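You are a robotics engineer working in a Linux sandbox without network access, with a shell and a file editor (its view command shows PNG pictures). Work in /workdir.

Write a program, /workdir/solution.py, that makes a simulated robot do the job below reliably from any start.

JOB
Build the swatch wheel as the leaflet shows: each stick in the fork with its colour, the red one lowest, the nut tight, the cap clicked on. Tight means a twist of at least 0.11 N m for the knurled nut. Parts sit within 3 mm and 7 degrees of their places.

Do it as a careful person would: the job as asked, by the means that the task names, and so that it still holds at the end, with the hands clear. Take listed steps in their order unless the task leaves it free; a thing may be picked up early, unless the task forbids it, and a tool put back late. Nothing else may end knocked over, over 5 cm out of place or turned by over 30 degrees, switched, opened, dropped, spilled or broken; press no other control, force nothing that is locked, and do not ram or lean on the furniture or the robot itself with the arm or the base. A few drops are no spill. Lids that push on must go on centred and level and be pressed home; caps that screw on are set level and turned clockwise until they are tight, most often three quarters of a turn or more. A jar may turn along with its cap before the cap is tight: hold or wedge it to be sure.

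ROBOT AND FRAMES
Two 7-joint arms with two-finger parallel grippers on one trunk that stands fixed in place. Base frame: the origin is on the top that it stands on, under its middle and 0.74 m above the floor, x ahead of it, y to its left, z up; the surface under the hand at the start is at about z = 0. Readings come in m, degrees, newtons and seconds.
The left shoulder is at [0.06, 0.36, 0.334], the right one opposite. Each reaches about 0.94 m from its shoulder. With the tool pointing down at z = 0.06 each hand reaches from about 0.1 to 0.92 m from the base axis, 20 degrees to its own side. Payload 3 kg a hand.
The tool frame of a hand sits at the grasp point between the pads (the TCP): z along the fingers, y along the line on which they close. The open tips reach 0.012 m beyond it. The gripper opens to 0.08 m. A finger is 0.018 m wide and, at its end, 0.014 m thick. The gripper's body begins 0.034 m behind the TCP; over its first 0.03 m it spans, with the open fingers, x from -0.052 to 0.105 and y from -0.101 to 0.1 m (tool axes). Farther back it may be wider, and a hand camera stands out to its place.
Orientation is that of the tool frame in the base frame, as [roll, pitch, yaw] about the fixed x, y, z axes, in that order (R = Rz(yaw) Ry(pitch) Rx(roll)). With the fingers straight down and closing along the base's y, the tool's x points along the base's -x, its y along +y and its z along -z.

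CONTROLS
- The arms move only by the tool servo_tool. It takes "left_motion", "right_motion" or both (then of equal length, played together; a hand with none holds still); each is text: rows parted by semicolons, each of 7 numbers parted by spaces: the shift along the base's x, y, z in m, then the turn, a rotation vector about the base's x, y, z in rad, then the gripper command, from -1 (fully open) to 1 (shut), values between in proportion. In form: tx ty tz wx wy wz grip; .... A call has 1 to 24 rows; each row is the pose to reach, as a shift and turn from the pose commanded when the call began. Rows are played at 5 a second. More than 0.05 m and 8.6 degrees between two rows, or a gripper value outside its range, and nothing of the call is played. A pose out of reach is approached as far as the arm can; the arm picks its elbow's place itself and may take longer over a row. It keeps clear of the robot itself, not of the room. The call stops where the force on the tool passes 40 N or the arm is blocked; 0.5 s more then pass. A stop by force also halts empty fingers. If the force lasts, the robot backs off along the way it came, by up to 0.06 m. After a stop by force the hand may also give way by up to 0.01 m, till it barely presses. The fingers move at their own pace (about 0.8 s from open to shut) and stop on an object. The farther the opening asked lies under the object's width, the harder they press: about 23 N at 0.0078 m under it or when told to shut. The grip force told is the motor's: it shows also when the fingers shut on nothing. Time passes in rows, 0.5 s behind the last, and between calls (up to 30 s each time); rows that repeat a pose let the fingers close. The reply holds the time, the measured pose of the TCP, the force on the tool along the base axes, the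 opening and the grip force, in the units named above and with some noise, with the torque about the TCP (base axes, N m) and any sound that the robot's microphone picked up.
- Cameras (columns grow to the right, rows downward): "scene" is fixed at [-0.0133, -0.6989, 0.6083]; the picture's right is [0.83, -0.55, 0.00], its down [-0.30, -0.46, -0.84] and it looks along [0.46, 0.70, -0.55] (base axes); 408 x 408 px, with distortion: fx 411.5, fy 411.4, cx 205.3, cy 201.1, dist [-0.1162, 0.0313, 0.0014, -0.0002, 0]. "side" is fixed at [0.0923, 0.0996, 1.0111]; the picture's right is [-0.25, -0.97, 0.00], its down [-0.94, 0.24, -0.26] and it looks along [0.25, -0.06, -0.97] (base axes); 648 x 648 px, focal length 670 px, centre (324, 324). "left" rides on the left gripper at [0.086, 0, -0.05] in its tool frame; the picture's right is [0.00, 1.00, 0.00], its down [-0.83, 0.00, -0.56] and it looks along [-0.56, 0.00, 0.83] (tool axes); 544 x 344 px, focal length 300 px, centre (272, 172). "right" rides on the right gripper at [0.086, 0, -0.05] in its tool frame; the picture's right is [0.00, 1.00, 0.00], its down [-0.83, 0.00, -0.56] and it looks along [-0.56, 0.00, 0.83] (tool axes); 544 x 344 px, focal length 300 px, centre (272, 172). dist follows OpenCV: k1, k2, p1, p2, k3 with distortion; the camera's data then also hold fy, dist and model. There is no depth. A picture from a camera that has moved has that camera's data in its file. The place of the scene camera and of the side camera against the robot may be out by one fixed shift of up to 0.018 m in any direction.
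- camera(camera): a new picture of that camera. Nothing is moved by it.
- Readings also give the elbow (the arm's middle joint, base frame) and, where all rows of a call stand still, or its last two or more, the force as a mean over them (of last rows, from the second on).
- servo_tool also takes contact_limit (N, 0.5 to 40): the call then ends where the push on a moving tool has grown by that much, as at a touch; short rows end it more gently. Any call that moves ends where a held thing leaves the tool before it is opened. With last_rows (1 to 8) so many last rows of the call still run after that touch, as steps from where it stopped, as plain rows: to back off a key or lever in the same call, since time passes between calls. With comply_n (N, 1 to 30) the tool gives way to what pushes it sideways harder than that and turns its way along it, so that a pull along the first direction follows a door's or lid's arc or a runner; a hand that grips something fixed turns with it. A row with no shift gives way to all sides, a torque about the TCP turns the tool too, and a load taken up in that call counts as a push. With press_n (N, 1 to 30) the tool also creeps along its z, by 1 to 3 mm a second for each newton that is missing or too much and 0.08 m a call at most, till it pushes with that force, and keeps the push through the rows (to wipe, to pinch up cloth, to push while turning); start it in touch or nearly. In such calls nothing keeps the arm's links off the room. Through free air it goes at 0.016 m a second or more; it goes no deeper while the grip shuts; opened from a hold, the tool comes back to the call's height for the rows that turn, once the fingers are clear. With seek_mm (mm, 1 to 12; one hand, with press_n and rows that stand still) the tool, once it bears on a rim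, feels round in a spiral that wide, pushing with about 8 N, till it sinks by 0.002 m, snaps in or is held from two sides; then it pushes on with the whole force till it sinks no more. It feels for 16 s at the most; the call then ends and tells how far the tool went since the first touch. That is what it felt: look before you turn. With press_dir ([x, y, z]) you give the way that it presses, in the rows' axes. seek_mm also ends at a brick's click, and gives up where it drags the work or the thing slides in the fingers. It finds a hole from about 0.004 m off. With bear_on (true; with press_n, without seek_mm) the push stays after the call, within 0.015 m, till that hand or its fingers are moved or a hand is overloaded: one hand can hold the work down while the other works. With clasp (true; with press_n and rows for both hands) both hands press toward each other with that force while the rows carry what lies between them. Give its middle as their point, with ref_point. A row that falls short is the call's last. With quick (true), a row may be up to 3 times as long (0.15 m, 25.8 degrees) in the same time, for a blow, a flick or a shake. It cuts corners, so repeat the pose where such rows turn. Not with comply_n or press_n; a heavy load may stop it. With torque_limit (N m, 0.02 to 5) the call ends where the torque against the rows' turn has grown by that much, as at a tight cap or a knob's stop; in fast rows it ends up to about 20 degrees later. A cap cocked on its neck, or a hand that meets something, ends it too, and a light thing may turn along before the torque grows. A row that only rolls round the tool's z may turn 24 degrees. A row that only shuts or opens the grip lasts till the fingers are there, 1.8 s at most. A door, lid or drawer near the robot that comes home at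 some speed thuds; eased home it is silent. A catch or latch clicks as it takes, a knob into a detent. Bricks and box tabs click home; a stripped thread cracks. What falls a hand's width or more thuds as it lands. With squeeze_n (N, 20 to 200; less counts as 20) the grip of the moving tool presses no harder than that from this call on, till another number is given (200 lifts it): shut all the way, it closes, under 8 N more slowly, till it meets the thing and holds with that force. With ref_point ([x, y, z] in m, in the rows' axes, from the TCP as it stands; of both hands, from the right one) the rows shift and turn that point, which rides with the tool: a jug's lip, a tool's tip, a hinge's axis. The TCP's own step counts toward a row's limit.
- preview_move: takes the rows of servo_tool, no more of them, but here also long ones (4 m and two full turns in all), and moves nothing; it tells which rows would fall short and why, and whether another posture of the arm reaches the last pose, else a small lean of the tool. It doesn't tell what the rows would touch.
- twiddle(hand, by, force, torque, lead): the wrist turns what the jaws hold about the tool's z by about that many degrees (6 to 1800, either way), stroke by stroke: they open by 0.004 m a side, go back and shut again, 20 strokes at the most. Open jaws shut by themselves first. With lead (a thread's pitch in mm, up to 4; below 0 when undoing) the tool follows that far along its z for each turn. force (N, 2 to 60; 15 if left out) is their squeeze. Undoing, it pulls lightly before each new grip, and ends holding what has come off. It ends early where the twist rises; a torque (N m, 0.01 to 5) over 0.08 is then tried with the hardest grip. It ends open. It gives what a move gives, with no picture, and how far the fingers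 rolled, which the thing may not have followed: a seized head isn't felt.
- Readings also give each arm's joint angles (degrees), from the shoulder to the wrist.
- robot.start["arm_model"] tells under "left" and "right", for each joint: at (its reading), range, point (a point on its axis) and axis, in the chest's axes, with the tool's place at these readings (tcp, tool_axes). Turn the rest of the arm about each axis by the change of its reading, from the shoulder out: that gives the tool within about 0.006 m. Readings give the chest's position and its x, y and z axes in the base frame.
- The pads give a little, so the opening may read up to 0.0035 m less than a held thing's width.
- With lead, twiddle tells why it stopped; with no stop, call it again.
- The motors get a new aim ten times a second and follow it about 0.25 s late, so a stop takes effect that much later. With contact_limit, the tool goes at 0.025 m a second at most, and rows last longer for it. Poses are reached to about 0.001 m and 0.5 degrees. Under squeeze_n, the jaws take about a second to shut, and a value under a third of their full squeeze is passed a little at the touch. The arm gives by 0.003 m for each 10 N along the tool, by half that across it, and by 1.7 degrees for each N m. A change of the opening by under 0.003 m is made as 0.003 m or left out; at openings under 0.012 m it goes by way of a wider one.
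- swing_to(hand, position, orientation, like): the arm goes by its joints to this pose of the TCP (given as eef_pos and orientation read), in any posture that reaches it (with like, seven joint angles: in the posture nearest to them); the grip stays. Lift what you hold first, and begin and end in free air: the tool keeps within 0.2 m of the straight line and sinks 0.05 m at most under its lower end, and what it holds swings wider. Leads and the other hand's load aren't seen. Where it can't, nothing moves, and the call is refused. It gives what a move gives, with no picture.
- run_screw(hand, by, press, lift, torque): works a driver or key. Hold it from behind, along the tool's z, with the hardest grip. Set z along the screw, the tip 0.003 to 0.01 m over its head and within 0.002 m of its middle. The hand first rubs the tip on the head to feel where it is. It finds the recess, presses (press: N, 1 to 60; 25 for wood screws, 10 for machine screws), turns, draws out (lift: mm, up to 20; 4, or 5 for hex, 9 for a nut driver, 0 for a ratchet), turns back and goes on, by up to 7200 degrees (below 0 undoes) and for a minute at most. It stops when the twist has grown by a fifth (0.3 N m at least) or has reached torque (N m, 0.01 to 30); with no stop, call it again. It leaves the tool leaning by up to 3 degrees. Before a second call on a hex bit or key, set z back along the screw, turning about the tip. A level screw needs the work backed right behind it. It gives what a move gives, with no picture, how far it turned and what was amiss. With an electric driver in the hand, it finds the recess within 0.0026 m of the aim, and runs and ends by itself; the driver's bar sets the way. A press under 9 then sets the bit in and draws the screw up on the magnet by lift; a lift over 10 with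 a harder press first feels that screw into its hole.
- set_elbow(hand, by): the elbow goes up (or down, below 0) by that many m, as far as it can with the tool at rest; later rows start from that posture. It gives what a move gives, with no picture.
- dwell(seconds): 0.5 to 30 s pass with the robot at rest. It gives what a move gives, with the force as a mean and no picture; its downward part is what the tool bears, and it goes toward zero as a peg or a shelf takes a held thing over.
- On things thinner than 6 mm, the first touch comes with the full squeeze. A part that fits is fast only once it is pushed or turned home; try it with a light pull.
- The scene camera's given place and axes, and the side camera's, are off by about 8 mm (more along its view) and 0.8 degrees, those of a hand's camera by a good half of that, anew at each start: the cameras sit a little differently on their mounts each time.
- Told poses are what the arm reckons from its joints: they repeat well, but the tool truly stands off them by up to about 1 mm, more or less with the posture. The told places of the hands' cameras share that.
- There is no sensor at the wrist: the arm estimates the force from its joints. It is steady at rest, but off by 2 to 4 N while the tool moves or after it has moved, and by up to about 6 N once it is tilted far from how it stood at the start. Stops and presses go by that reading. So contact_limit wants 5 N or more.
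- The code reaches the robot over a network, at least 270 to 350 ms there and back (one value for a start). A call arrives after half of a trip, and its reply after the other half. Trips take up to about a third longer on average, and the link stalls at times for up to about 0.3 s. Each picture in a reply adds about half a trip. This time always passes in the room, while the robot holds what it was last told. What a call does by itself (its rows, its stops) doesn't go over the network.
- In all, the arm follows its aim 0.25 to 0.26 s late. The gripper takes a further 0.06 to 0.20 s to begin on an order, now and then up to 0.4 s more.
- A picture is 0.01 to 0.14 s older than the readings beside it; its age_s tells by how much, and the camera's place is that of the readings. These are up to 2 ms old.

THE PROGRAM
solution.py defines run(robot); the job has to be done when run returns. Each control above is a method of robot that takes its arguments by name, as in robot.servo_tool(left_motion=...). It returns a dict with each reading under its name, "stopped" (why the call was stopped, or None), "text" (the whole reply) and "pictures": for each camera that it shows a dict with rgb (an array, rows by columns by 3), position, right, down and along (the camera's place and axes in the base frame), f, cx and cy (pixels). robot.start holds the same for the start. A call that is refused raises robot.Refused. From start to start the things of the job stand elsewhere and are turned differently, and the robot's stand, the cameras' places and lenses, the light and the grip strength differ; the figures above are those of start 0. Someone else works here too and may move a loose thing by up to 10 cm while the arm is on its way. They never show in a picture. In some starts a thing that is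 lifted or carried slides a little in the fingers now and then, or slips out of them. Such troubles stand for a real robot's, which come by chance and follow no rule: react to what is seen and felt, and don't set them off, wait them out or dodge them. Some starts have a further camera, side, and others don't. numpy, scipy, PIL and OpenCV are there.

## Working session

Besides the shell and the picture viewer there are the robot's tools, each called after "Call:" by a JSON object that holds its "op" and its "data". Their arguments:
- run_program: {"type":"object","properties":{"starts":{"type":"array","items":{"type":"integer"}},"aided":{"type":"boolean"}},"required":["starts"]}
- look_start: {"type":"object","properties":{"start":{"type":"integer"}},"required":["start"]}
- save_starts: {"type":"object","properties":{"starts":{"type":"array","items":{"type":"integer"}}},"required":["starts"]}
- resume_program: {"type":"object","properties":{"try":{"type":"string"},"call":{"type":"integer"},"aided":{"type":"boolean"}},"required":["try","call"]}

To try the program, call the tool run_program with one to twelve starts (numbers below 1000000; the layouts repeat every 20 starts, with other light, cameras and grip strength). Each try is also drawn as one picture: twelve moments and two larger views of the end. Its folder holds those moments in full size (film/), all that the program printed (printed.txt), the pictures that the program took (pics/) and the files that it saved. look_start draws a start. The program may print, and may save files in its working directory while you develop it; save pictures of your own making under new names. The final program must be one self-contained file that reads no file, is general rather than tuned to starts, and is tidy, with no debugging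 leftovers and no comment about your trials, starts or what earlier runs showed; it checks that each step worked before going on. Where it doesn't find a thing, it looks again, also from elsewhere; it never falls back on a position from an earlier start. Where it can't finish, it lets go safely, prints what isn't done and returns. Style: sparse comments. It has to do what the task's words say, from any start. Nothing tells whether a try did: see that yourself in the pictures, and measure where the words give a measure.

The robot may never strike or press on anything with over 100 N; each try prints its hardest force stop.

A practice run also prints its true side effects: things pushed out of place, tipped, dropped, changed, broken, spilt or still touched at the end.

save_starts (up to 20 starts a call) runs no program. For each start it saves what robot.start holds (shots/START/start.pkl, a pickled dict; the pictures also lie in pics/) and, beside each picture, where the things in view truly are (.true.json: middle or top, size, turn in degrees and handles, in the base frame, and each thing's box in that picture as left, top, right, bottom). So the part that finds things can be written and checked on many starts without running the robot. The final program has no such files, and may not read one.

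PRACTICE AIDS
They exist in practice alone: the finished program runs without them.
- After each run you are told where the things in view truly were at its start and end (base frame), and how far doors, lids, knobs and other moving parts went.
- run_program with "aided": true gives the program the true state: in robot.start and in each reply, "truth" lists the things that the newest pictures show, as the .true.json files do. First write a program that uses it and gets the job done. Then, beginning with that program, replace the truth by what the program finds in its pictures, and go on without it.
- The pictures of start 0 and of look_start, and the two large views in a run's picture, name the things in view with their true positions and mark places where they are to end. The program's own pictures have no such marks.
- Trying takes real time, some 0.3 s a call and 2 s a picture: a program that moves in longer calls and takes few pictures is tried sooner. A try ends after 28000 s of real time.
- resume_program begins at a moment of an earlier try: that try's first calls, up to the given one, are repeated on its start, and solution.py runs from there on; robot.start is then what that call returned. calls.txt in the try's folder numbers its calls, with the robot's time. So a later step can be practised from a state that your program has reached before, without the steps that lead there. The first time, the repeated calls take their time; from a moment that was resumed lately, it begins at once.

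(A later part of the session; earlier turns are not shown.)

```bash
cd /workdir; cat src/3_things.py
```

```text
def fork_yaw(k):
    return -k * FORK_STEP


def seat(k):
    """The place of stick k in the base's frame, whose x points at the red fork."""
    return placed((0, 0, FIRST_LEVEL + k * STICK_T), fork_yaw(k))


DOTS = np.array([apply(turn('z', fork_yaw(k)), (DOT_CIRCLE, 0, PLATE_TOP)) for k in range(13)])


def behind_stick(points, eye, stick, half_width=0.009):
    P, e = apply(inv(stick), points), apply(inv(stick), eye)
    hit = P + (e - P) * (P[:, 2] / (P[:, 2] - e[2]))[:, None]
    return (P[:, 2] < 0) & (abs(hit[:, 1]) < half_width) & (hit[:, 0] > -0.01) & (hit[:, 0] < TIP_END)


def behind_forks(points, eye):
    heights = np.arange(0.0, 0.05, 0.002)
    P = points[:, None] + (eye - points)[:, None] * (heights[:, None] / (eye - points)[:, None, 2:])
    steps = -np.degrees(np.arctan2(P[..., 1], P[..., 0])) / FORK_STEP
    radius = length(P[..., :2])
    return ((abs(radius - FORK_R) < 0.0042) & (abs(steps - steps.round()) < 0.35) &
            (P[..., 2] < FIRST_LEVEL + 0.0105 + steps.round() % 13 * STICK_T)).any(1)


def base_outline(eye, sticks=()):
    """In the base's frame, less what the forks and these sticks hide."""
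    rows = np.vstack([rim(PLATE_R, 0.0006, 0.01, eye, -1, 160)] +
                     [circle(DOT_R, PLATE_TOP, 1, 28, dot[:2]) for dot in DOTS])
    hidden = behind_forks(rows[:, :3], eye)
    for stick in sticks:
        hidden |= behind_stick(rows[:, :3], eye, stick)
    return rows[~hidden]


def fit_base(view, guess, sticks=(), loose=False):
    """The base's pose from its rim and dots. With loose, the camera's place is in doubt too."""
    spread = (0.01, 0.01, 0.01, 0.7, 0.7, 4) if loose else (0.005, 0.005, 0.001, 0.03, 0.03, 3)
    return fit_outline([view], partial(base_outline, sticks=sticks), guess, spread, (8, 5, 3, 2, 1.5))


def find_base_near(view, guess, sticks=(), loose=False, reach=0.024):
    """First its place, by the rim alone, then its turn."""
    eye = view.eye_in(guess)
    for span in (reach, reach / 8):
        poses = [shift(*step) @ guess for step in grid(*[np.linspace(-span, span, 41)] * 2, [0])]
        blur = max(1, span / 25 * view.focal[0] / length(eye))
        guess = poses[outline_scores(view, rim(PLATE_R, 0.0006, 0.01, eye, -1, 160), poses, blur).argmax()]
    fits = [fit_base(view, guess @ turn('z', yaw), sticks, loose) for yaw in (0, -3, 3, -6, 6, -9, 9)]
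    return max(fits, key=lambda f: f[1] - 0.003 * abs(wrap(yaw_of(f[0]) - yaw_of(guess))))


def disc_mean(image, outer, inner=0.0, weights=None):
    n = int(np.ceil(outer))
    r = np.hypot(*np.mgrid[-n:n + 1, -n:n + 1])
    kernel = ((r <= outer) & (r >= inner)).astype(np.float32)
    kernel /= kernel.sum()
    if weights is None:
        return cv2.filter2D(image, -1, kernel)
    return cv2.filter2D(image * weights, -1, kernel) / np.maximum(cv2.filter2D(weights, -1, kernel), 0.02)


def peaks_of(score, floor, radius, most):
    score, found = score.copy(), []
    while len(found) < most and score.max() > floor:
        i, j = np.unravel_index(score.argmax(), score.shape)
        found.append((i, j))
        cv2.circle(score, (int(j), int(i)), int(radius), float(floor) - 1, -1)
    return found


def find_base(view):
    """The base anywhere in the picture: a dark plate with the ring of coloured dots."""
    cell = 0.003
    points, rgb, seen = view.plan(PLATE_TOP, cell)
    light, seen = np.log(rgb.mean(-1) + 10), seen.astype(np.float32)
    score = (disc_mean(light, 0.11 / cell, 0.094 / cell, seen) - disc_mean(light, 0.086 / cell, 0, seen))
    score *= disc_mean(seen, 0.088 / cell) > 0.6
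    wanted = np.log(np.array(list(COLOURS.values())) + 0.05)
    wanted -= wanted.mean(0)
    spots, yaws = DOTS * [1.03, 1.03, 1], range(0, 360, 3)
    rings = np.array([apply(turn('z', yaw), spots) for yaw in yaws])
    best = 0.5, None
    for i, j in peaks_of(score, 0.15, 0.08 / cell, 3):
        middle = points[i, j] * [1, 1, 0]
        centres = middle + grid(*[np.arange(-0.015, 0.016, 0.003)] * 2, [0])
        colours, shown = view.colours(centres[:, None, None] + rings, 1.0)
        shown &= [~behind_forks(spots, view.eye_in(placed(middle, yaw))) for yaw in yaws]
        got = np.log(colours + 10)
        got = (got - (got * shown[..., None]).sum(2, keepdims=True) /
               np.maximum(shown.sum(2), 1)[..., None, None]) * shown[..., None]
        match = (got * wanted).sum((2, 3)) / np.sqrt((got ** 2).sum((2, 3)) * (wanted ** 2).sum() + 1e-6)
        c, a = np.unravel_index(match.argmax(), match.shape)
        if match[c, a] > best[0]:
            best = match[c, a], placed(centres[c], yaws[a])
    if best[1] is None:
        return None
    base, share = fit_base(view, best[1], loose=True)
    return base if share > 0.6 else None


def stick_outline(eye):
    """In the stick's frame: the origin is in the hole, x runs toward the coloured tip."""
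    if eye[2] < 0:
        return stick_outline(eye * (1, -1, -1)) * (1, -1, -1, 1, -1, -1, 1)
    half = STICK_T / 2 - 0.0002
    ring = rim(RING_R, -half, half, eye, 1, 44)
    rows = [ring[ring[:, 0] < 0.003], rim(HOLE_R, -half, half, eye, -1, 24, bore=True)]
    for side in (-1, 1):
        z = -half if side * eye[1] > STICK_W / 2 else half
        rows.append(grid(np.arange(0.008, 0.08, 0.004), [side * STICK_W / 2], [z], [-side], [0], [0], [1]))
    oval = circle(1.0, 0.001, 0, 28)
    oval[:, :2] = oval[:, :2] * [0.019, 0.0072] + [TIP_END - 0.019, 0]
    oval[:, 4] *= 0.0072 / 0.019
    return np.vstack(rows + [oval[oval[:, 0] > 0.088]])


def ring_outline(eye):
    """The ring end of a stick in the hand, whose shadow may make it darker than what lies below."""
    rows = stick_outline(eye)
    return rows[rows[:, 0] < 0.03] * [1, 1, 1, 1, 1, 1, 0]


def tip_colour(view, stick):
    """The tip's colour against the shaft's white, or None where it is out of sight."""
    tip, seen = view.colours(apply(stick, grid(np.arange(0.092, 0.111, 0.002), (-0.002, 0, 0.002), [0.002])))
    shaft, shown = view.colours(apply(stick, grid(np.arange(0.01, 0.08, 0.002), (-0.002, 0, 0.002), [0.001])))
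    if seen.mean() < 0.5 or shown.mean() < 0.3:
        return None
    return np.median(tip[seen], 0) / np.percentile(shaft[shown], 65, axis=0)


def shows_its_back(view, stick):
    """Whether the shaft is blank where the name would be."""
    along, across = np.arange(0.014, 0.076, 0.0005), np.arange(-0.002, 0.0021, 0.001)
    rgb, seen = view.colours(apply(stick, grid(along, across, [0.001])), 0.7)
    light = np.log(rgb.mean(-1) + 10).reshape(len(along), -1)
    marks = cv2.morphologyEx(light, cv2.MORPH_BLACKHAT, np.ones((21, 1)))
    dbg('lettering', np.percentile(marks, 94), seen.all())
    return seen.all() and np.percentile(marks, 94) < 0.035


def colour_gaps(colour):
    step = np.log((colour + 0.15) / (np.array(list(COLOURS.values())) + 0.15))
    return length(step - 0.4 * step.mean(1, keepdims=True))


def find_ridges(view):
    """Long white strips in the picture: a point of each, on the racks' level, and its heading."""
    cell = 0.0015
    points, rgb, seen = view.plan(RACK_LEVEL, cell)
    white = np.log(rgb.min(-1) + 20).astype(np.float32)
    white = np.where(seen, white, np.median(white[seen]))
    u, v = np.mgrid[-26:27, -26:27] * cell
    score, angle = np.zeros_like(white), np.zeros_like(white)
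    for yaw in range(0, 180, 6):
        c, s = np.cos(np.radians(yaw)), np.sin(np.radians(yaw))
        band = np.clip((0.004 - abs(v * c - u * s)) / cell, 0, 1) * (abs(u * c + v * s) < 0.036)
        mean = cv2.filter2D(white, -1, (band / band.sum()).astype(np.float32))
        flanks = [cv2.warpAffine(mean, np.array([[1, 0, d * c], [0, 1, -d * s]]), mean.shape[::-1],
                                 borderMode=cv2.BORDER_REPLICATE) for d in (-0.011 / cell, 0.011 / cell)]
        ridge = mean - np.maximum(*flanks)
        angle[ridge > score] = yaw
        score = np.maximum(score, ridge)
    return [(points[i, j], angle[i, j]) for i, j in peaks_of(score * seen, 0.06, 0.015 / cell, 70)]


def find_sticks(view, stances=((RACK_LEVEL, 0),), is_new=lambda point: True, least=0.78):
    """Sticks that seem to lie in one of these stances (level, roll): (pose, tip colour, share met)."""
    slides = [turn('z', a) @ shift(x) for x in np.arange(-0.08, -0.005, 0.001) for a in (-2, 0, 2)]
    spread = (0.003, 0.003, 0.0007, 0.3, 0.5, 3) if len(stances) == 1 else (0.003, 0.003, 0.008, 10, 0.5, 3)
    found = []
    for point, heading in find_ridges(view):
        below, trials = view.at_level(point, -0.01)[None], []
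        sure = [T for T, _, share in found if share > 0.78]
        if not is_new(below) or any(behind_stick(below, view.eye, T, 0.005)[0] for T in sure):
            continue
        for (level, roll), yaw in itertools.product(stances, (heading, heading + 180)):
            poses = placed(view.at_level(point, level), yaw) @ slides @ turn('x', roll)
            scores = outline_scores(view, stick_outline(view.eye_in(poses[-2])), poses)
            trials.append((scores.max(), poses[scores.argmax()]))
        best, guess = max(trials, key=lambda t: t[0])
        if best > 0.3:
            stick, share = fit_outline([view], stick_outline, guess, spread, (3, 3, 2, 1.5))
            colour = tip_colour(view, stick)
            if share > least and colour is not None:
                found.append((stick, colour, share))
    return found


def unrolled(stick):
    return placed(stick[:3, 3], yaw_of(stick)) @ spin((0, -np.arcsin(stick[2, 0]), 0))


def is_flat(stick):
    return abs(stick[2, 1]) < 0.15


def locate_stick(views, guess):
    """Settles the height, slope and roll of a stick that the first view shows at guess: (pose, share met)."""
    poses, levels, trials = [], np.arange(0.001, 0.085, 0.002), []
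    for ring_level, tip_level in grid(levels, levels):
        ring = views[0].at_level(guess[:3, 3], ring_level)
        x, y, z = way = views[0].at_level(apply(guess, (0.1, 0, 0)), tip_level) - ring
        if abs(length(way) - 0.1) < 0.008:
            poses.append(placed(ring, np.degrees(np.arctan2(y, x))) @ spin((0, -np.arcsin(z / length(way)), 0)))
    for roll in [turn('x', angle) for angle in range(-75, 91, 15) if poses]:
        scores = sum(outline_scores(view, stick_outline(view.eye_in(unrolled(guess) @ roll)), poses @ roll, 1.5)
                     for view in views)
        trials.append((scores.max(), poses[scores.argmax()] @ roll))
    guess = max(trials, key=lambda t: t[0], default=(0, guess))[1]
    T, share = fit_outline(views, stick_outline, guess, (0.003, 0.003, 0.003, 8, 3, 3), (6, 4, 3, 2, 1.5))
    for level in (TABLE_LEVEL, RACK_LEVEL):
        if is_flat(T) and abs(apply(T, [(0, 0, 0), (0.08, 0, 0)])[:, 2] - level).max() < 0.0013:
            T = placed((*T[:2, 3], level), yaw_of(T))
    return T, share


def part_outline(kind, eye, bore=True):
    """In the part's frame: the origin is in the middle of its underside, z runs along its bore."""
    rows, (radius, height) = [silhouette(PROFILES[kind], eye)], PROFILES[kind][-1]
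    if kind != 'cap' and eye[2] > height + 0.3 * length(eye):
        top = circle(radius - 0.0001, height, count=48)
        rows.append(top[((eye - top[:, :3])[:, :2] * top[:, :2]).sum(1) > 0.002 * radius])
        if bore:
            rows.append(circle(0.0027, height - (0 if kind == 'nut' else 0.0006), -1, 24))
    return np.vstack(rows)


def middle_of(name, T):
    return apply(T, STICK_MIDDLE if name in COLOURS else (0, 0, HEIGHT[name] / 2))


def points_of(name):
    """Points round a thing, in its own frame."""
    if name in COLOURS:
        return grid(np.linspace(-RING_R, TIP_END, 12), (-0.006, 0.006), [-STICK_T / 2])
    return np.vstack([circle(radius, z, count=12)[:, :3] for radius, z in PROFILES[name]])


def lying(kind, point, yaw):
    """The pose of a part on its side, with its top toward yaw."""
    return placed((point[0], point[1], RADIUS[kind]), yaw) @ turn('y', 90) @ shift(z=-HEIGHT[kind] / 2)


def is_upright(T):
    return T[2, 2] > 0.8


def at_rest(name, T):
    """How a thing will lie once it is let go at T, just over the top."""
    if name in COLOURS:
        return placed((*T[:2, 3], TABLE_LEVEL), yaw_of(T))
    if is_upright(T):
        return shift(*T[:2, 3])
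    return lying(name, middle_of(name, T), np.degrees(np.arctan2(T[1, 2], T[0, 2])))


def find_blobs(view):
    """Small things alone on the top: their places, and the logarithm of their colour against it."""
    cell = 0.0015
    points, rgb, seen = view.plan(BLOB_LEVEL, cell)
    log = np.log(rgb + 5)
    soft = cv2.GaussianBlur(log, (0, 0), 1.2)
    ring = np.array([np.roll(soft, (round(i), round(j)), (0, 1)) for i, j in circle(0.022 / cell, 0, count=12)[:, :2]])
    around = np.median(ring, 0)
    uneven = np.sort(length(ring - around), 0)[7]
    tint = around - np.log(TABLE_TINT)
    step = disc_mean(log, 0.007 / cell) - around
    light = step.mean(-1)
    score = length(step - light[..., None]) + 0.3 * abs(light)
    score *= ((uneven < 0.3) & (tint.std(-1) < 0.075) & (tint.mean(-1) > np.median(log[seen]) - 0.75) &
              (disc_mean(seen.astype(np.float32), 0.013 / cell) > 0.99))
    return [(points[i, j], step[i, j]) for i, j in peaks_of(score, 0.08, 0.02 / cell, 25)]


def looks_like(kind, step):
    """Whether a part may have this colour, given as a logarithm against that of the top."""
    red, yellow, light = step[..., 0] - step[..., 1], step[..., 1] - step[..., 2], step.mean(-1)
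    brass = (red > 0.2) & (yellow > 0.3)
    pale = (abs(red - 0.17) < 0.13) & (abs(yellow - 0.31) < 0.29) & ~brass
    return {'collar': pale & ((light > 0) | (yellow < 0.25)), 'washer': (red > 0.3) & (abs(yellow) < 0.17),
            'nut': brass | (pale & (light > 0)), 'cap': (red < -0.1) & (yellow > 0.1) & (light < -0.1)}[kind]


def stances_of(kind, point, level=0.0):
    """How a part may rest under this point, on that level."""
    on_its_side = [lying(kind, point, yaw) for yaw in range(0, 360, 10 if kind == 'cap' else 20)]
    return shift(z=level) @ ([shift(*point[:2])] + on_its_side)


def locate_part(view, kind, stances, reach=0.006):
    """Fits a part near the best of these poses on the top: (quality, pose), the best first."""
    pixel = length(view.eye - stances[0][:3, 3]) / view.focal[0]
    offsets = grid(*[np.arange(-reach, reach + 0.001, 0.0012)] * 2, [0])
    trials, fits = [], []
    for stance in stances:
        poses = np.repeat(stance[None], len(offsets), 0)
        poses[:, :3, 3] += offsets
        scores = outline_scores(view, part_outline(kind, view.eye_in(stance)), poses, max(0.8, 0.0005 / pixel))
        trials.append((scores.max() + upright_bonus(kind, stance), poses[scores.argmax()]))
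    for _, guess in sorted(trials, key=lambda t: -t[0]):
        if len(fits) < 3 and all(guess[:3, 2] @ T[:3, 2] < 0.8 for _, T in fits):
            spread = (0.002, 0.002, 0.0003, 0.1, 0.1, 0.1) if is_upright(guess) else (0.0003, 0.002, 0.002, 8, 0.2, 0.1)
            reaches = np.maximum(np.array([0.0015, 0.001, 0.0007, 0]) / pixel, 1.5)
            T, share = fit_outline([view], partial(part_outline, kind), guess, spread, reaches)
            fits.append(((share + outline_scores(view, part_outline(kind, view.eye_in(T)), [T])[0]) / 2, T))
    return sorted(fits, key=lambda f: -f[0] - upright_bonus(kind, f[1]))


def shows_its_boss(view, nut):
    """Whether the nut's upper face has the step that belongs on its underside."""
    rings = [circle(radius, HEIGHT['nut'])[:, :3] for radius in np.arange(0.0045, 0.0101, 0.0005)]
    light = np.log(view.colours(apply(nut, rings), 0.7)[0].mean(-1) + 10)
    dbg('boss', np.median(abs(light - np.linspace(light[0], light[-1], len(light))).max(0)))
    return np.median(abs(light - np.linspace(light[0], light[-1], len(light))).max(0)) > 0.07


def upright_bonus(kind, T):
    return 0.1 * (kind != 'cap' and is_upright(T))


def find_parts(view, is_free):
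    """Small parts in the picture, where is_free(point) holds: (quality, pose, kind)."""
    found = []
    for point, step in find_blobs(view):
        fits = [locate_part(view, kind, stances_of(kind, point))[0] + (kind,)
                for kind in PROFILES if looks_like(kind, step) and is_free(point)]
        found += sorted(fits, key=lambda f: f[0] + upright_bonus(f[2], f[1]))[-1:]
    return [(quality, T, kind) for quality, T, kind in found if is_free(np.r_[middle_of(kind, T)[:2], BLOB_LEVEL])]


def find_stray_parts(view, kind, is_new):
    """Poses of what looks like this part on any ground, taken to lie at a middling height."""
    cell, level = 0.0015, 0.025
    points, rgb, seen = view.plan(level + BLOB_LEVEL, cell)
    log = np.log(rgb + 5)
    like = looks_like(kind, cv2.GaussianBlur(log, (0, 0), 1) - np.median(log[seen], 0)) & seen
    inner, outer = (RADIUS[kind] - 0.002) / cell, (RADIUS[kind] + 0.003) / cell
    step = length(disc_mean(log, inner) - disc_mean(log, outer + 4, outer))
    peaks = peaks_of(disc_mean(like.astype(np.float32), inner) ** 2 * np.minimum(step, 0.5), 0.04, outer, 40)
    return [locate_part(view, kind, stances_of(kind, points[p], level)[:None if kind == 'cap' else 1])[0][1]
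            for p in peaks if is_new(view, points[p])]


def settle_part(views, kind, guess):
    """Settles the height of a part that the first view shows at guess: (pose, share met)."""
    middle = middle_of(kind, guess)
    poses = [shift(*(views[0].at_level(middle, z) - middle)) @ guess for z in np.arange(0.004, 0.072, 0.001)]
    scores = sum(outline_scores(view, part_outline(kind, view.eye_in(guess)), poses, 1.5) for view in views)
    return fit_outline(views, partial(part_outline, kind), poses[scores.argmax()], (0.002, 0.002, 0.002, 4, 4, 0.1))


def part_on_pin(view, kind, base):
    """How high a part sits on the pin, and the share of its outline that was met."""
    outline_from = partial(part_outline, kind, bore=False)
    poses = [base @ shift(z=z) for z in np.arange(HOME_LEVEL[kind] - 0.002, PIN_TOP + 0.002, 0.0005)]
    scores = [outline_scores(view, outline_from(view.eye_in(T)), [T])[0] for T in poses]
    T, share = fit_outline([view], outline_from, poses[np.argmax(scores)], (0.0003, 0.0003, 0.002, 0.1, 0.1, 0.1))
    return (inv(base) @ T)[2, 3], share


def stick_in_fork(view, k, base):
    """Whether stick k lies in its fork. Its ring may still hang on the pin: the washer takes it down."""
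    place = base @ seat(k)
    lifts = grid(np.arange(0, 0.04, 0.0015), np.arange(0, 0.016, 0.0015), (-1.4, -0.7, 0, 0.7, 1.4))
    poses = [place @ placed((0, 0, ring), yaw) @ spin((0, (ring - fork) / FORK_R, 0)) for ring, fork, yaw in lifts]
    scores = outline_scores(view, stick_outline(view.eye_in(place)), poses)
    home, tint = scores[lifts[:, 1] < 0.005].max(), tip_colour(view, place)
    dbg('seated', lifts[scores.argmax()] * [1e3, 1e3, 1], None if tint is None else colour_gaps(tint)[k], home, scores.max())
    return home > max(0.37 if tint is not None and colour_gaps(tint)[k] < 0.7 else 0.5, scores.max() - 0.05)


def find_leaflet(views, base):
    """The middle of the leaflet's lower edge, with x pointing to its back."""
    across, back = np.arange(-0.55, 0.55, 0.004), np.arange(0.08, 0.4, 0.002)
    best = 0.12, None
    for yaw in range(-36, 37):
        frame = placed(base[:3, 3], yaw)
        points = apply(frame, grid(back, across, [0.0])).reshape(len(back), len(across), 3)
        total, count = 0, 1e-3
        for view in views:
            rgb, seen = view.colours(points, 0.8)
            log = np.log(rgb + 10)
            paper = np.clip((log[..., 0] - log[..., 2] + 0.17) / 0.15, -1, 1)
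            paper[log[..., 0] - log[..., 2] > 0.25] = -0.5
            total, count = total + paper * seen, count + seen
        paper = (total / count).astype(np.float32)
        band = cv2.blur(paper, (1, 5))
        edge = np.minimum(np.roll(band, -3, 0), -np.roll(band, 3, 0))
        score = cv2.blur(edge, (int(LEAFLET_W / 0.004), 1), borderType=cv2.BORDER_CONSTANT)[5:-5]
        i, j = np.unravel_index(score.argmax(), score.shape)
        if score[i, j] > best[0]:
            best = score[i, j], frame @ shift(back[i + 5], across[j], -base[2, 3])
    return best[1]
```

```bash
cd /workdir; cat src/4_arm.py
```

```text
FINGER_POINTS = 22
PALM = np.vstack([grid(np.linspace(-0.018, 0.018, 5), np.linspace(-0.1, 0.1, 17), [-0.035]),
                  grid((-0.03, 0.03), np.linspace(-0.1, 0.1, 9), (-0.06, -0.08, -0.1)),
                  grid([-0.052], (-0.02, 0, 0.02), (-0.043, -0.063, -0.083)),
                  grid([0.09], (-0.02, 0, 0.02), [-0.046]), grid([0.105], (-0.02, 0, 0.02), [-0.068]),
                  grid((0.05, 0.072), (-0.02, 0.02), [-0.06])])


def fingertips(opening):
    across = opening / 2 + np.array([0, 0.007, 0.014])
    return grid((-0.009, 0, 0.009), np.r_[across, -across], [FINGER_TIP])


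def hand_body(T, opening, load=None):
    """Spheres (centre, radius) that outline the hand; the first FINGER_POINTS are its fingers."""
    knuckles = grid((-0.011, 0.011), (-opening / 2 - 0.024, opening / 2 + 0.024), [-0.015])
    points = np.vstack([fingertips(opening), knuckles, PALM] + ([] if load is None else [load]))
    return np.vstack([np.c_[apply(T, points), np.zeros(len(points))],
                      np.c_[apply(T, grid([0], [0], (-0.13, -0.2, -0.25))), np.full(3, 0.052)]])


def above(T, rise=0.1):
    """A tool pose drawn back from T, upward and the way that the hand leans."""
    return shift(*(-0.9 * rise * T[:2, 2]), rise) @ T


def lowest(T, points):
    return apply(T, points)[:, 2].min()


def box_gap(P, poses, low, high):
    """How far each point is from the nearest of some like boxes that stand at these poses."""
    T = inv(np.array(list(poses) + [shift(z=-9)]))
    local = P @ T[:, :3, :3].transpose(0, 2, 1) + T[:, None, :3, 3]
    return np.maximum(low - local, local - high).max(2).min(0)


class Arm:
    """One arm: its readings, its kinematics, its moves and its camera."""

    def __init__(self, robot, side):
        self.robot, self.side = robot, side
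        self.outward = 1 if side == 'left' else -1
        model, chest = robot.start['arm_model'][side], np.array(robot.start['chest position'])
        self.zero, self.limits = np.array(model['at'], float), np.array(model['range'], float)
        self.pivots, self.axes = model['point'] + chest, np.array(model['axis'], float)
        self.axes /= length(self.axes)[:, None]
        self.rest = shift(*(model['tcp'] + chest))
        self.rest[:3, :3] = Rotation.from_matrix(np.transpose(model['tool_axes'])).as_matrix()
        self.shoulder, self.heard_click = self.pivots[0], False
        self.read(robot.start)
        self.aim, self.opening = self.pose.copy(), 0.08
        picture = robot.start['pictures'][side]
        camera = shift(*picture['position'])
        camera[:3, :3] = Rotation.from_matrix(np.c_[picture['right'], picture['down'], picture['along']]).as_matrix()
        self.mount = inv(self.pose) @ camera
        self.gains, self.finger_margin = np.ones(3, np.float32), 60
        self.holds, self.held, self.grasp = None, None, None
        self.home = placed((0.28, 0.42 * self.outward, 0.7), -45 * self.outward) @ pointing_down()
        self.home_joints = self.postures(self.home)[0][0]
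        self.home_body = self.body(self.home_joints, 0.08)

    def read(self, reply):
        key = self.side + '_'
        self.pose = shift(*reply[key + 'eef_pos'])
        self.pose[:3, :3] = Rotation.from_euler('xyz', reply[key + 'orientation'], degrees=True).as_matrix()
        self.joints = np.array(reply[key + 'joint angles'], float)
        self.width = reply[key + 'gripper_width']
        self.heard_click |= any(sound in str(reply.get('heard')) for sound in ('snap', 'click'))
        dbg(' ', self.side[0], self.pose[:3, 3] * 1e3, 'w', self.width, 'F', np.array(reply[key + 'contact_force']), 'q', self.joints, reply.get('stopped') or '')
        return reply

    def forward(self, joints):
        T, pivots, axes = np.eye(4), [], []
        for axis, point, angle in zip(self.axes, self.pivots, np.radians(joints - self.zero)):
            pivots.append(T[:3, :3] @ point + T[:3, 3])
            axes.append(T[:3, :3] @ axis)
            S = spin(axis * angle)
            S[:3, 3] = point - S[:3, :3] @ point
            T = T @ S
        return T @ self.rest, np.array(pivots), np.array(axes)

    def solve(self, T, joints):
        """The easiest posture for T near these joints, and its strain; None if T is out of reach."""
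        low, high = self.limits.T
        room = np.array([20, 15, 20, 10, 20, 18, 14])
        ease = np.array([0, 0, 1 / 50, 0, 1 / 80, 0, 0])
        q = np.clip(joints, low + 2, high - 2)
        for _ in range(40):
            now, pivots, axes = self.forward(q)
            miss = np.r_[(T[:3, 3] - now[:3, 3]) * 5000, cv2.Rodrigues(T[:3, :3] @ now[:3, :3].T)[0][:, 0] * 1500]
            J = np.radians(np.c_[np.cross(axes, now[:3, 3] - pivots) * 5000, axes * 1500].T)
            excess = (q - np.clip(q, low + room, high - room)) / room * 2.5
            firm = (excess != 0) / room * 2.5
            step = np.linalg.solve(J.T @ J + np.diag(ease ** 2 + firm ** 2 + 2e-4),
                                   J.T @ miss - ease ** 2 * q - firm * excess)
            q = q + step / max(1, abs(step).max() / 20)
            if abs(step).max() < 0.05:
                break
        if length(miss) > 5 or (q < low + 2.5).any() or (q > high - 2.5).any():
            return None
        return q, float(((ease * q) ** 2).sum() + (excess ** 2).sum())

    def postures(self, T):
        """Elbow-up postures for T, the easiest first."""
        wrist = apply(T, (0, 0, -0.2)) - self.shoulder
        seed = np.array([np.degrees(np.arctan2(wrist[1], wrist[0])) * self.axes[0, 2], 0, 0, 130, 0, 50, 0])
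        now, _, axes = self.forward(seed)
        heading = T[:3, 0] - T[2, 0] * T[:3, 2] / T[2, 2] if abs(T[2, 2]) > 0.3 else T[:3, 0]
        roll = (np.degrees(np.arctan2(heading[1], heading[0])) - yaw_of(now)) * np.sign(axes[6, 2])
        middle = self.limits[6].mean()
        roll = middle + wrap(roll - middle)
        found = []
        for swivel, laps in itertools.product((0, -50, 50), (0, -np.sign(roll - middle))):
            if abs(roll + 360 * laps - middle) < 225 and not (found and found[0][1] < 0.5):
                result = self.solve(T, seed + [-swivel, 0, swivel, 0, 0, 0, roll + 360 * laps])
                if result and all(abs(result[0] - q).max() > 10 for q, _ in found):
                    found.append(result)
        return sorted(found, key=lambda f: f[1])

    def body(self, joints, opening, load=None):
        """Spheres (centre, radius) that outline the arm from the elbow on, and what it holds."""
        T, pivots, axes = self.forward(joints)
        forearm = np.vstack([np.linspace(pivots[3], pivots[5], 5), pivots[5] - 0.07 * axes[5]])
        return np.vstack([hand_body(T, opening, load), np.c_[forearm, np.full(6, 0.07)]])

    @property
    def load(self):
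        return None if self.holds is None else apply(self.held, points_of(self.holds))

    def move(self, T=None, opening=None, step=0.04, rest=1, **options):
        """A straight move. Gives the reason if it was stopped."""
        T = self.aim if T is None else T
        self.opening = self.opening if opening is None else opening
        grip = 1 - self.opening / 0.04
        while True:
            way, roll = T[:3, 3] - self.aim[:3, 3], rotvec(T @ inv(self.aim))
            count = int(max(1, np.ceil(length(way) / step), np.ceil(np.degrees(length(roll)) / 8)))
            parts = [k / count for k in range(1, min(count, 24 - rest) + 1)]
            rows = [np.r_[way * f, roll * f, grip] for f in parts + parts[-1:] * rest]
            motion = '; '.join(' '.join('%.6f' % v for v in row) for row in rows)
            stopped = self.read(self.robot.servo_tool(**{self.side + '_motion': motion}, **options))['stopped']
            self.aim[:3, :3] = spin(rows[-1][3:6])[:3, :3] @ self.aim[:3, :3]
            self.aim[:3, 3] += rows[-1][:3]
            if stopped or 'press_n' in options or length(self.aim[:3, 3] - self.pose[:3, 3]) > 0.004:
                self.aim = self.pose.copy()
                return stopped or (None if 'press_n' in options else 'fell short')
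            if parts[-1] == 1:
                return None

    def go_on(self, T, **options):
        """A straight move that has to arrive."""
        stopped = self.move(T, **options)
        if stopped:
            raise Trouble('the %s hand did not get through: %s' % (self.side, stopped))

    def rise(self):
        if self.aim[2, 3] < 0.1:
            self.move(above(self.aim, 0.12 - self.aim[2, 3]))

    def swings(self, start, end):
        """Cuts a way by the joints into swings in which the tool keeps near a straight line."""
        path = np.array([self.forward(q)[0][:3, 3] for q in np.linspace(start, end, 9)])
        line = np.linspace(path[0], path[-1], 9)
        if length(path - line).max() < 0.12 and path[:, 2].min() > line[:, 2].min() - 0.02:
            return [end]
        return self.swings(start, (start + end) / 2) + self.swings((start + end) / 2, end)

    def swing(self, T, joints):
        angles = Rotation.from_matrix(T[:3, :3]).as_euler('xyz', degrees=True)
        stopped = self.read(self.robot.swing_to(hand=self.side, position=T[:3, 3].tolist(),
                                                orientation=angles.tolist(), like=joints.tolist()))['stopped']
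        self.aim = (self.pose if stopped else T).copy()
        if stopped:
            raise Trouble('the %s arm was stopped on its way: %s' % (self.side, stopped))

    def twiddle(self, degrees):
        """Screws on what is between the fingers. Tells whether the twist rose to TIGHT."""
        reply = self.robot.twiddle(hand=self.side, by=float(degrees), force=12, torque=TIGHT, lead=PITCH * 1e3)
        self.read(reply)
        dbg('twiddle', degrees, reply.get('fingers rolled'), reply.get('strokes'))
        self.aim, self.opening = self.pose.copy(), self.width
        return 'torque asked' in (reply['stopped'] or '')

    def look(self):
        view = View(self.robot.camera(camera=self.side)['pictures'][self.side], self)
        dbg_view(view)
        return view


class Room:
    """Where things are, and what the arms have to keep clear of."""

    def __init__(self, arms):
        self.arms = arms
        self.base, self.leaflet, self.racks, self.loose, self.stack = None, None, [], {}, 0
        self.parked, self.last, self.random = set(), arms[0], np.random.default_rng(0)

    def other(self, arm):
        return self.arms[arm is self.arms[0]]

    @property
    def seats(self):
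        return [seat(k) for k in range(self.stack)]

    def placed_sticks(self):
        return [self.base @ T for T in self.seats]

    def loose_sticks(self, but=None):
        return [T for name, T in self.loose.items() if name in COLOURS and name != but]

    def leaflet_gap(self, P):
        if self.leaflet is None:
            return np.maximum(P[:, 2] - LEAFLET_H - 0.02, 0.38 - P[:, 0])
        x, y, z = apply(inv(self.leaflet), P).T
        face = (z * LEAFLET_DEPTH - x * LEAFLET_H) / np.hypot(LEAFLET_H, LEAFLET_DEPTH)
        return np.max([face, abs(y) - LEAFLET_W / 2, z - LEAFLET_H - 0.01], 0)

    def wheel_gap(self, P):
        x, y, z = apply(inv(self.base), P).T
        r = np.hypot(x, y)
        level = FIRST_LEVEL + np.round(-np.degrees(np.arctan2(y, x)) / FORK_STEP) % 13 * STICK_T
        return np.min([np.maximum(r - PLATE_R, z - PLATE_TOP), np.maximum(abs(r - FORK_R) - 0.004, z - level - 0.009),
                       np.maximum(r - 0.004, z - PIN_TOP), self.sticks_gap(P, self.placed_sticks())], 0)

    @staticmethod
    def sticks_gap(P, sticks):
        return np.min([box_gap(P, sticks, (start, -side, -1), (end, side, top)) for start, end, side, top in (
            (-RING_R, RING_R, RING_R, 0.001), (0, 0.085, STICK_W / 2, 0.001), (0.085, TIP_END, 0.0075, 0.004))], 0)

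    def racks_gap(self, P):
        return np.min([box_gap(P, self.racks, (-0.008, -0.028, -1), (0.095, 0.028, -0.011))] +
                      [box_gap(P, self.racks, (x - 0.005, -0.028, -1), (x + 0.005, 0.028, -0.001)) for x in RAILS], 0)

    def things_gap(self, P, but=None):
        """The room round all that lies on the top, but one thing."""
        gaps = [self.racks_gap(P), self.sticks_gap(P, self.loose_sticks(but))]
        for kind, T in self.loose.items():
            if kind in PROFILES and kind != but:
                middle = middle_of(kind, T)
                gaps.append(np.maximum(length(P[:, :2] - middle[:2]) - 0.015, P[:, 2] - middle[2] - 0.011))
        return np.min(gaps if self.base is None else gaps + [self.wheel_gap(P)], 0)

    def robot_gap(self, arm, spheres, swinging=False):
        """The room round the post in the middle and round the stands of both arms."""
        x, y, z, radius = spheres.T
        gaps = [np.max([x - 0.078, abs(y) - 0.028, abs(z - 0.09) - 0.017], 0) - 0.004,
                np.hypot(x + 0.18 * np.clip(z - 0.11, 0, 1), y) - np.interp(z, (0.08, 0.12), (0.06, 0.045))]
        for other in self.arms:
            stand = np.interp(z, (0.02, 0.045, 0.2, 0.26), (0.09, 0.108, 0.112, 0.13))
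            if other is arm:
                stand -= np.select([radius > 0.06, radius > 0], [0.078, 0.008], 0.015)
            elif swinging:
                stand += np.interp(z + radius, (0.08, 0.14), (0, 0.055))
            gaps.append(np.maximum(length(spheres[:, :2] - other.shoulder[:2]) - stand, z - 0.42))
        return np.min(gaps, 0)

    def clearance(self, arm, spheres, beside, target=None):
        """The least room left round an arm's body, beyond the margins.

        beside is the other arm's body. With a target the fingers are reaching in; without, the arm swings.
        """
        P, radius = spheres[:, :3], spheres[:, 3]
        reach = [T[:2, 3] for T in self.racks + list(self.loose.values())] + [(0, 0)]
        walls = np.maximum((0.74, 0.62), np.max(reach, 0) + (0.1, 0.16))
        margin = np.full(len(P), 0.004 if target else 0.008)
        margin[:FINGER_POINTS] *= target is None
        gaps = [P[:, 2] - margin / 2, self.things_gap(P, target) - margin,
                self.leaflet_gap(P) - (0.003 if target else 0.01),
                (walls - P[:, :2]).min(1), self.robot_gap(arm, spheres, target is None),
                (length(P[:, None] - beside[:, :3]) - beside[:, 3]).min(1) - 0.04]
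        return float((np.min(gaps, 0) - radius).min())

    def reach(self, arm, poses, opening, target=None):
        """The posture for the first of these poses from which all of them are in reach and clear.

        Gives it with its cost, or None.
        """
        best, beside = None, self.other(arm).home_body
        targets, hands = [None] + [target] * len(poses), [hand_body(T, opening) for T in poses]
        if any(self.clearance(arm, hand, beside, s) < 0 for hand, s in list(zip(hands, targets))[::-1]):
            return None
        tight = min((self.robot_gap(arm, hand) - hand[:, 3]).min() for hand in hands)
        narrow = min((self.leaflet_gap(hand[:, :3]) - hand[:, 3]).min() for hand in hands)
        far = length(poses[0][:2, 3] - arm.shoulder[:2])
        extra = 100 * max(0.0, 0.02 - tight) + 800 * max(0.0, 0.01 - narrow) + 5 * max(0.0, far - 0.55)
        for first, _ in arm.postures(poses[0]):
            q, cost = first, 0.0
            for T, s in zip(poses, targets):
                result = arm.solve(T, q)
                if not result or self.clearance(arm, arm.body(result[0], opening), beside, s) < 0:
                    break
                q, cost = result[0], max(cost, result[1])
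            else:
                if best is None or cost + extra < best[1]:
                    best = first, cost + extra
        return best

    def route(self, arm, end, direct):
        """A clear way to a posture, as a list of postures; failing the direct one, by random ones between."""
        def room(q):
            body = arm.body(q, arm.opening, load)
            return min(self.clearance(arm, body, beside), body[:FINGER_POINTS, 2].min() - floor)

        def is_clear(a, b):
            count = int(abs(b - a).max() / 5) + 4
            postures, least = np.linspace(a, b, count), np.linspace(min(0, room(a)), min(0, room(b)), count) - 0.002
            return all(room(postures[i]) > least[i] for i in self.random.permutation(count))

        start, load, beside = arm.joints, arm.load, self.other(arm).body(self.other(arm).joints, 0.08)
        floor = min(0.085, *(arm.forward(q)[0][2, 3] - 0.035 for q in (start, end)))
        if direct and is_clear(start, end):
            return [end]
        heads, tails = [], []
        for stray in np.linspace(0.2, 1.2, 500):
            via = start + self.random.random() * (end - start)
            via = via + stray * (self.random.random() * (arm.home_joints - via) + self.random.normal(0, 15, 7))
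            if np.min([via - arm.limits[:, 0], arm.limits[:, 1] - via]) > 10 and room(via) > 0.005:
                head, tail = is_clear(start, via), is_clear(via, end)
                if head and tail:
                    return [via, end]
                for a, b in [(via, q) for q in tails[-8:] if head] + [(q, via) for q in heads[-8:] if tail]:
                    if is_clear(a, b):
                        return [a, b, end]
                heads, tails = heads + [via] * head, tails + [via] * tail
        raise Trouble('the %s arm finds no clear way' % arm.side)

    def travel(self, arm, T, joints):
        """Brings the tool through free air to T, in that posture."""
        for attempt in range(8):
            route = self.route(arm, joints, direct=not attempt)
            dbg('route', len(route)) if len(route) > 1 else 0
            try:
                for q in [q for leg in zip([arm.joints] + route, route) for q in arm.swings(*leg)]:
                    arm.swing(T if q is joints else arm.forward(q)[0], q)
                return
            except arm.robot.Refused as refusal:
                dbg('refused', refusal)
                reason = refusal
        raise Trouble('the %s arm cannot swing there: %s' % (arm.side, reason))

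    def park(self, arm):
        if arm not in self.parked:
            arm.rise()
            self.travel(arm, arm.home, arm.home_joints)
            self.parked.add(arm)

    def go(self, arm, T, joints=None, alone=True):
        """Takes the arm to T; with alone, the other one gets out of its way first."""
        if joints is None:
            found = self.reach(arm, [T], arm.opening)
            if found is None:
                raise Trouble('a place is out of reach of the %s arm' % arm.side)
            joints = found[0]
        if alone:
            self.park(self.other(arm))
        self.parked.discard(arm)
        self.last = arm
        arm.rise()
        self.travel(arm, T, joints)
```

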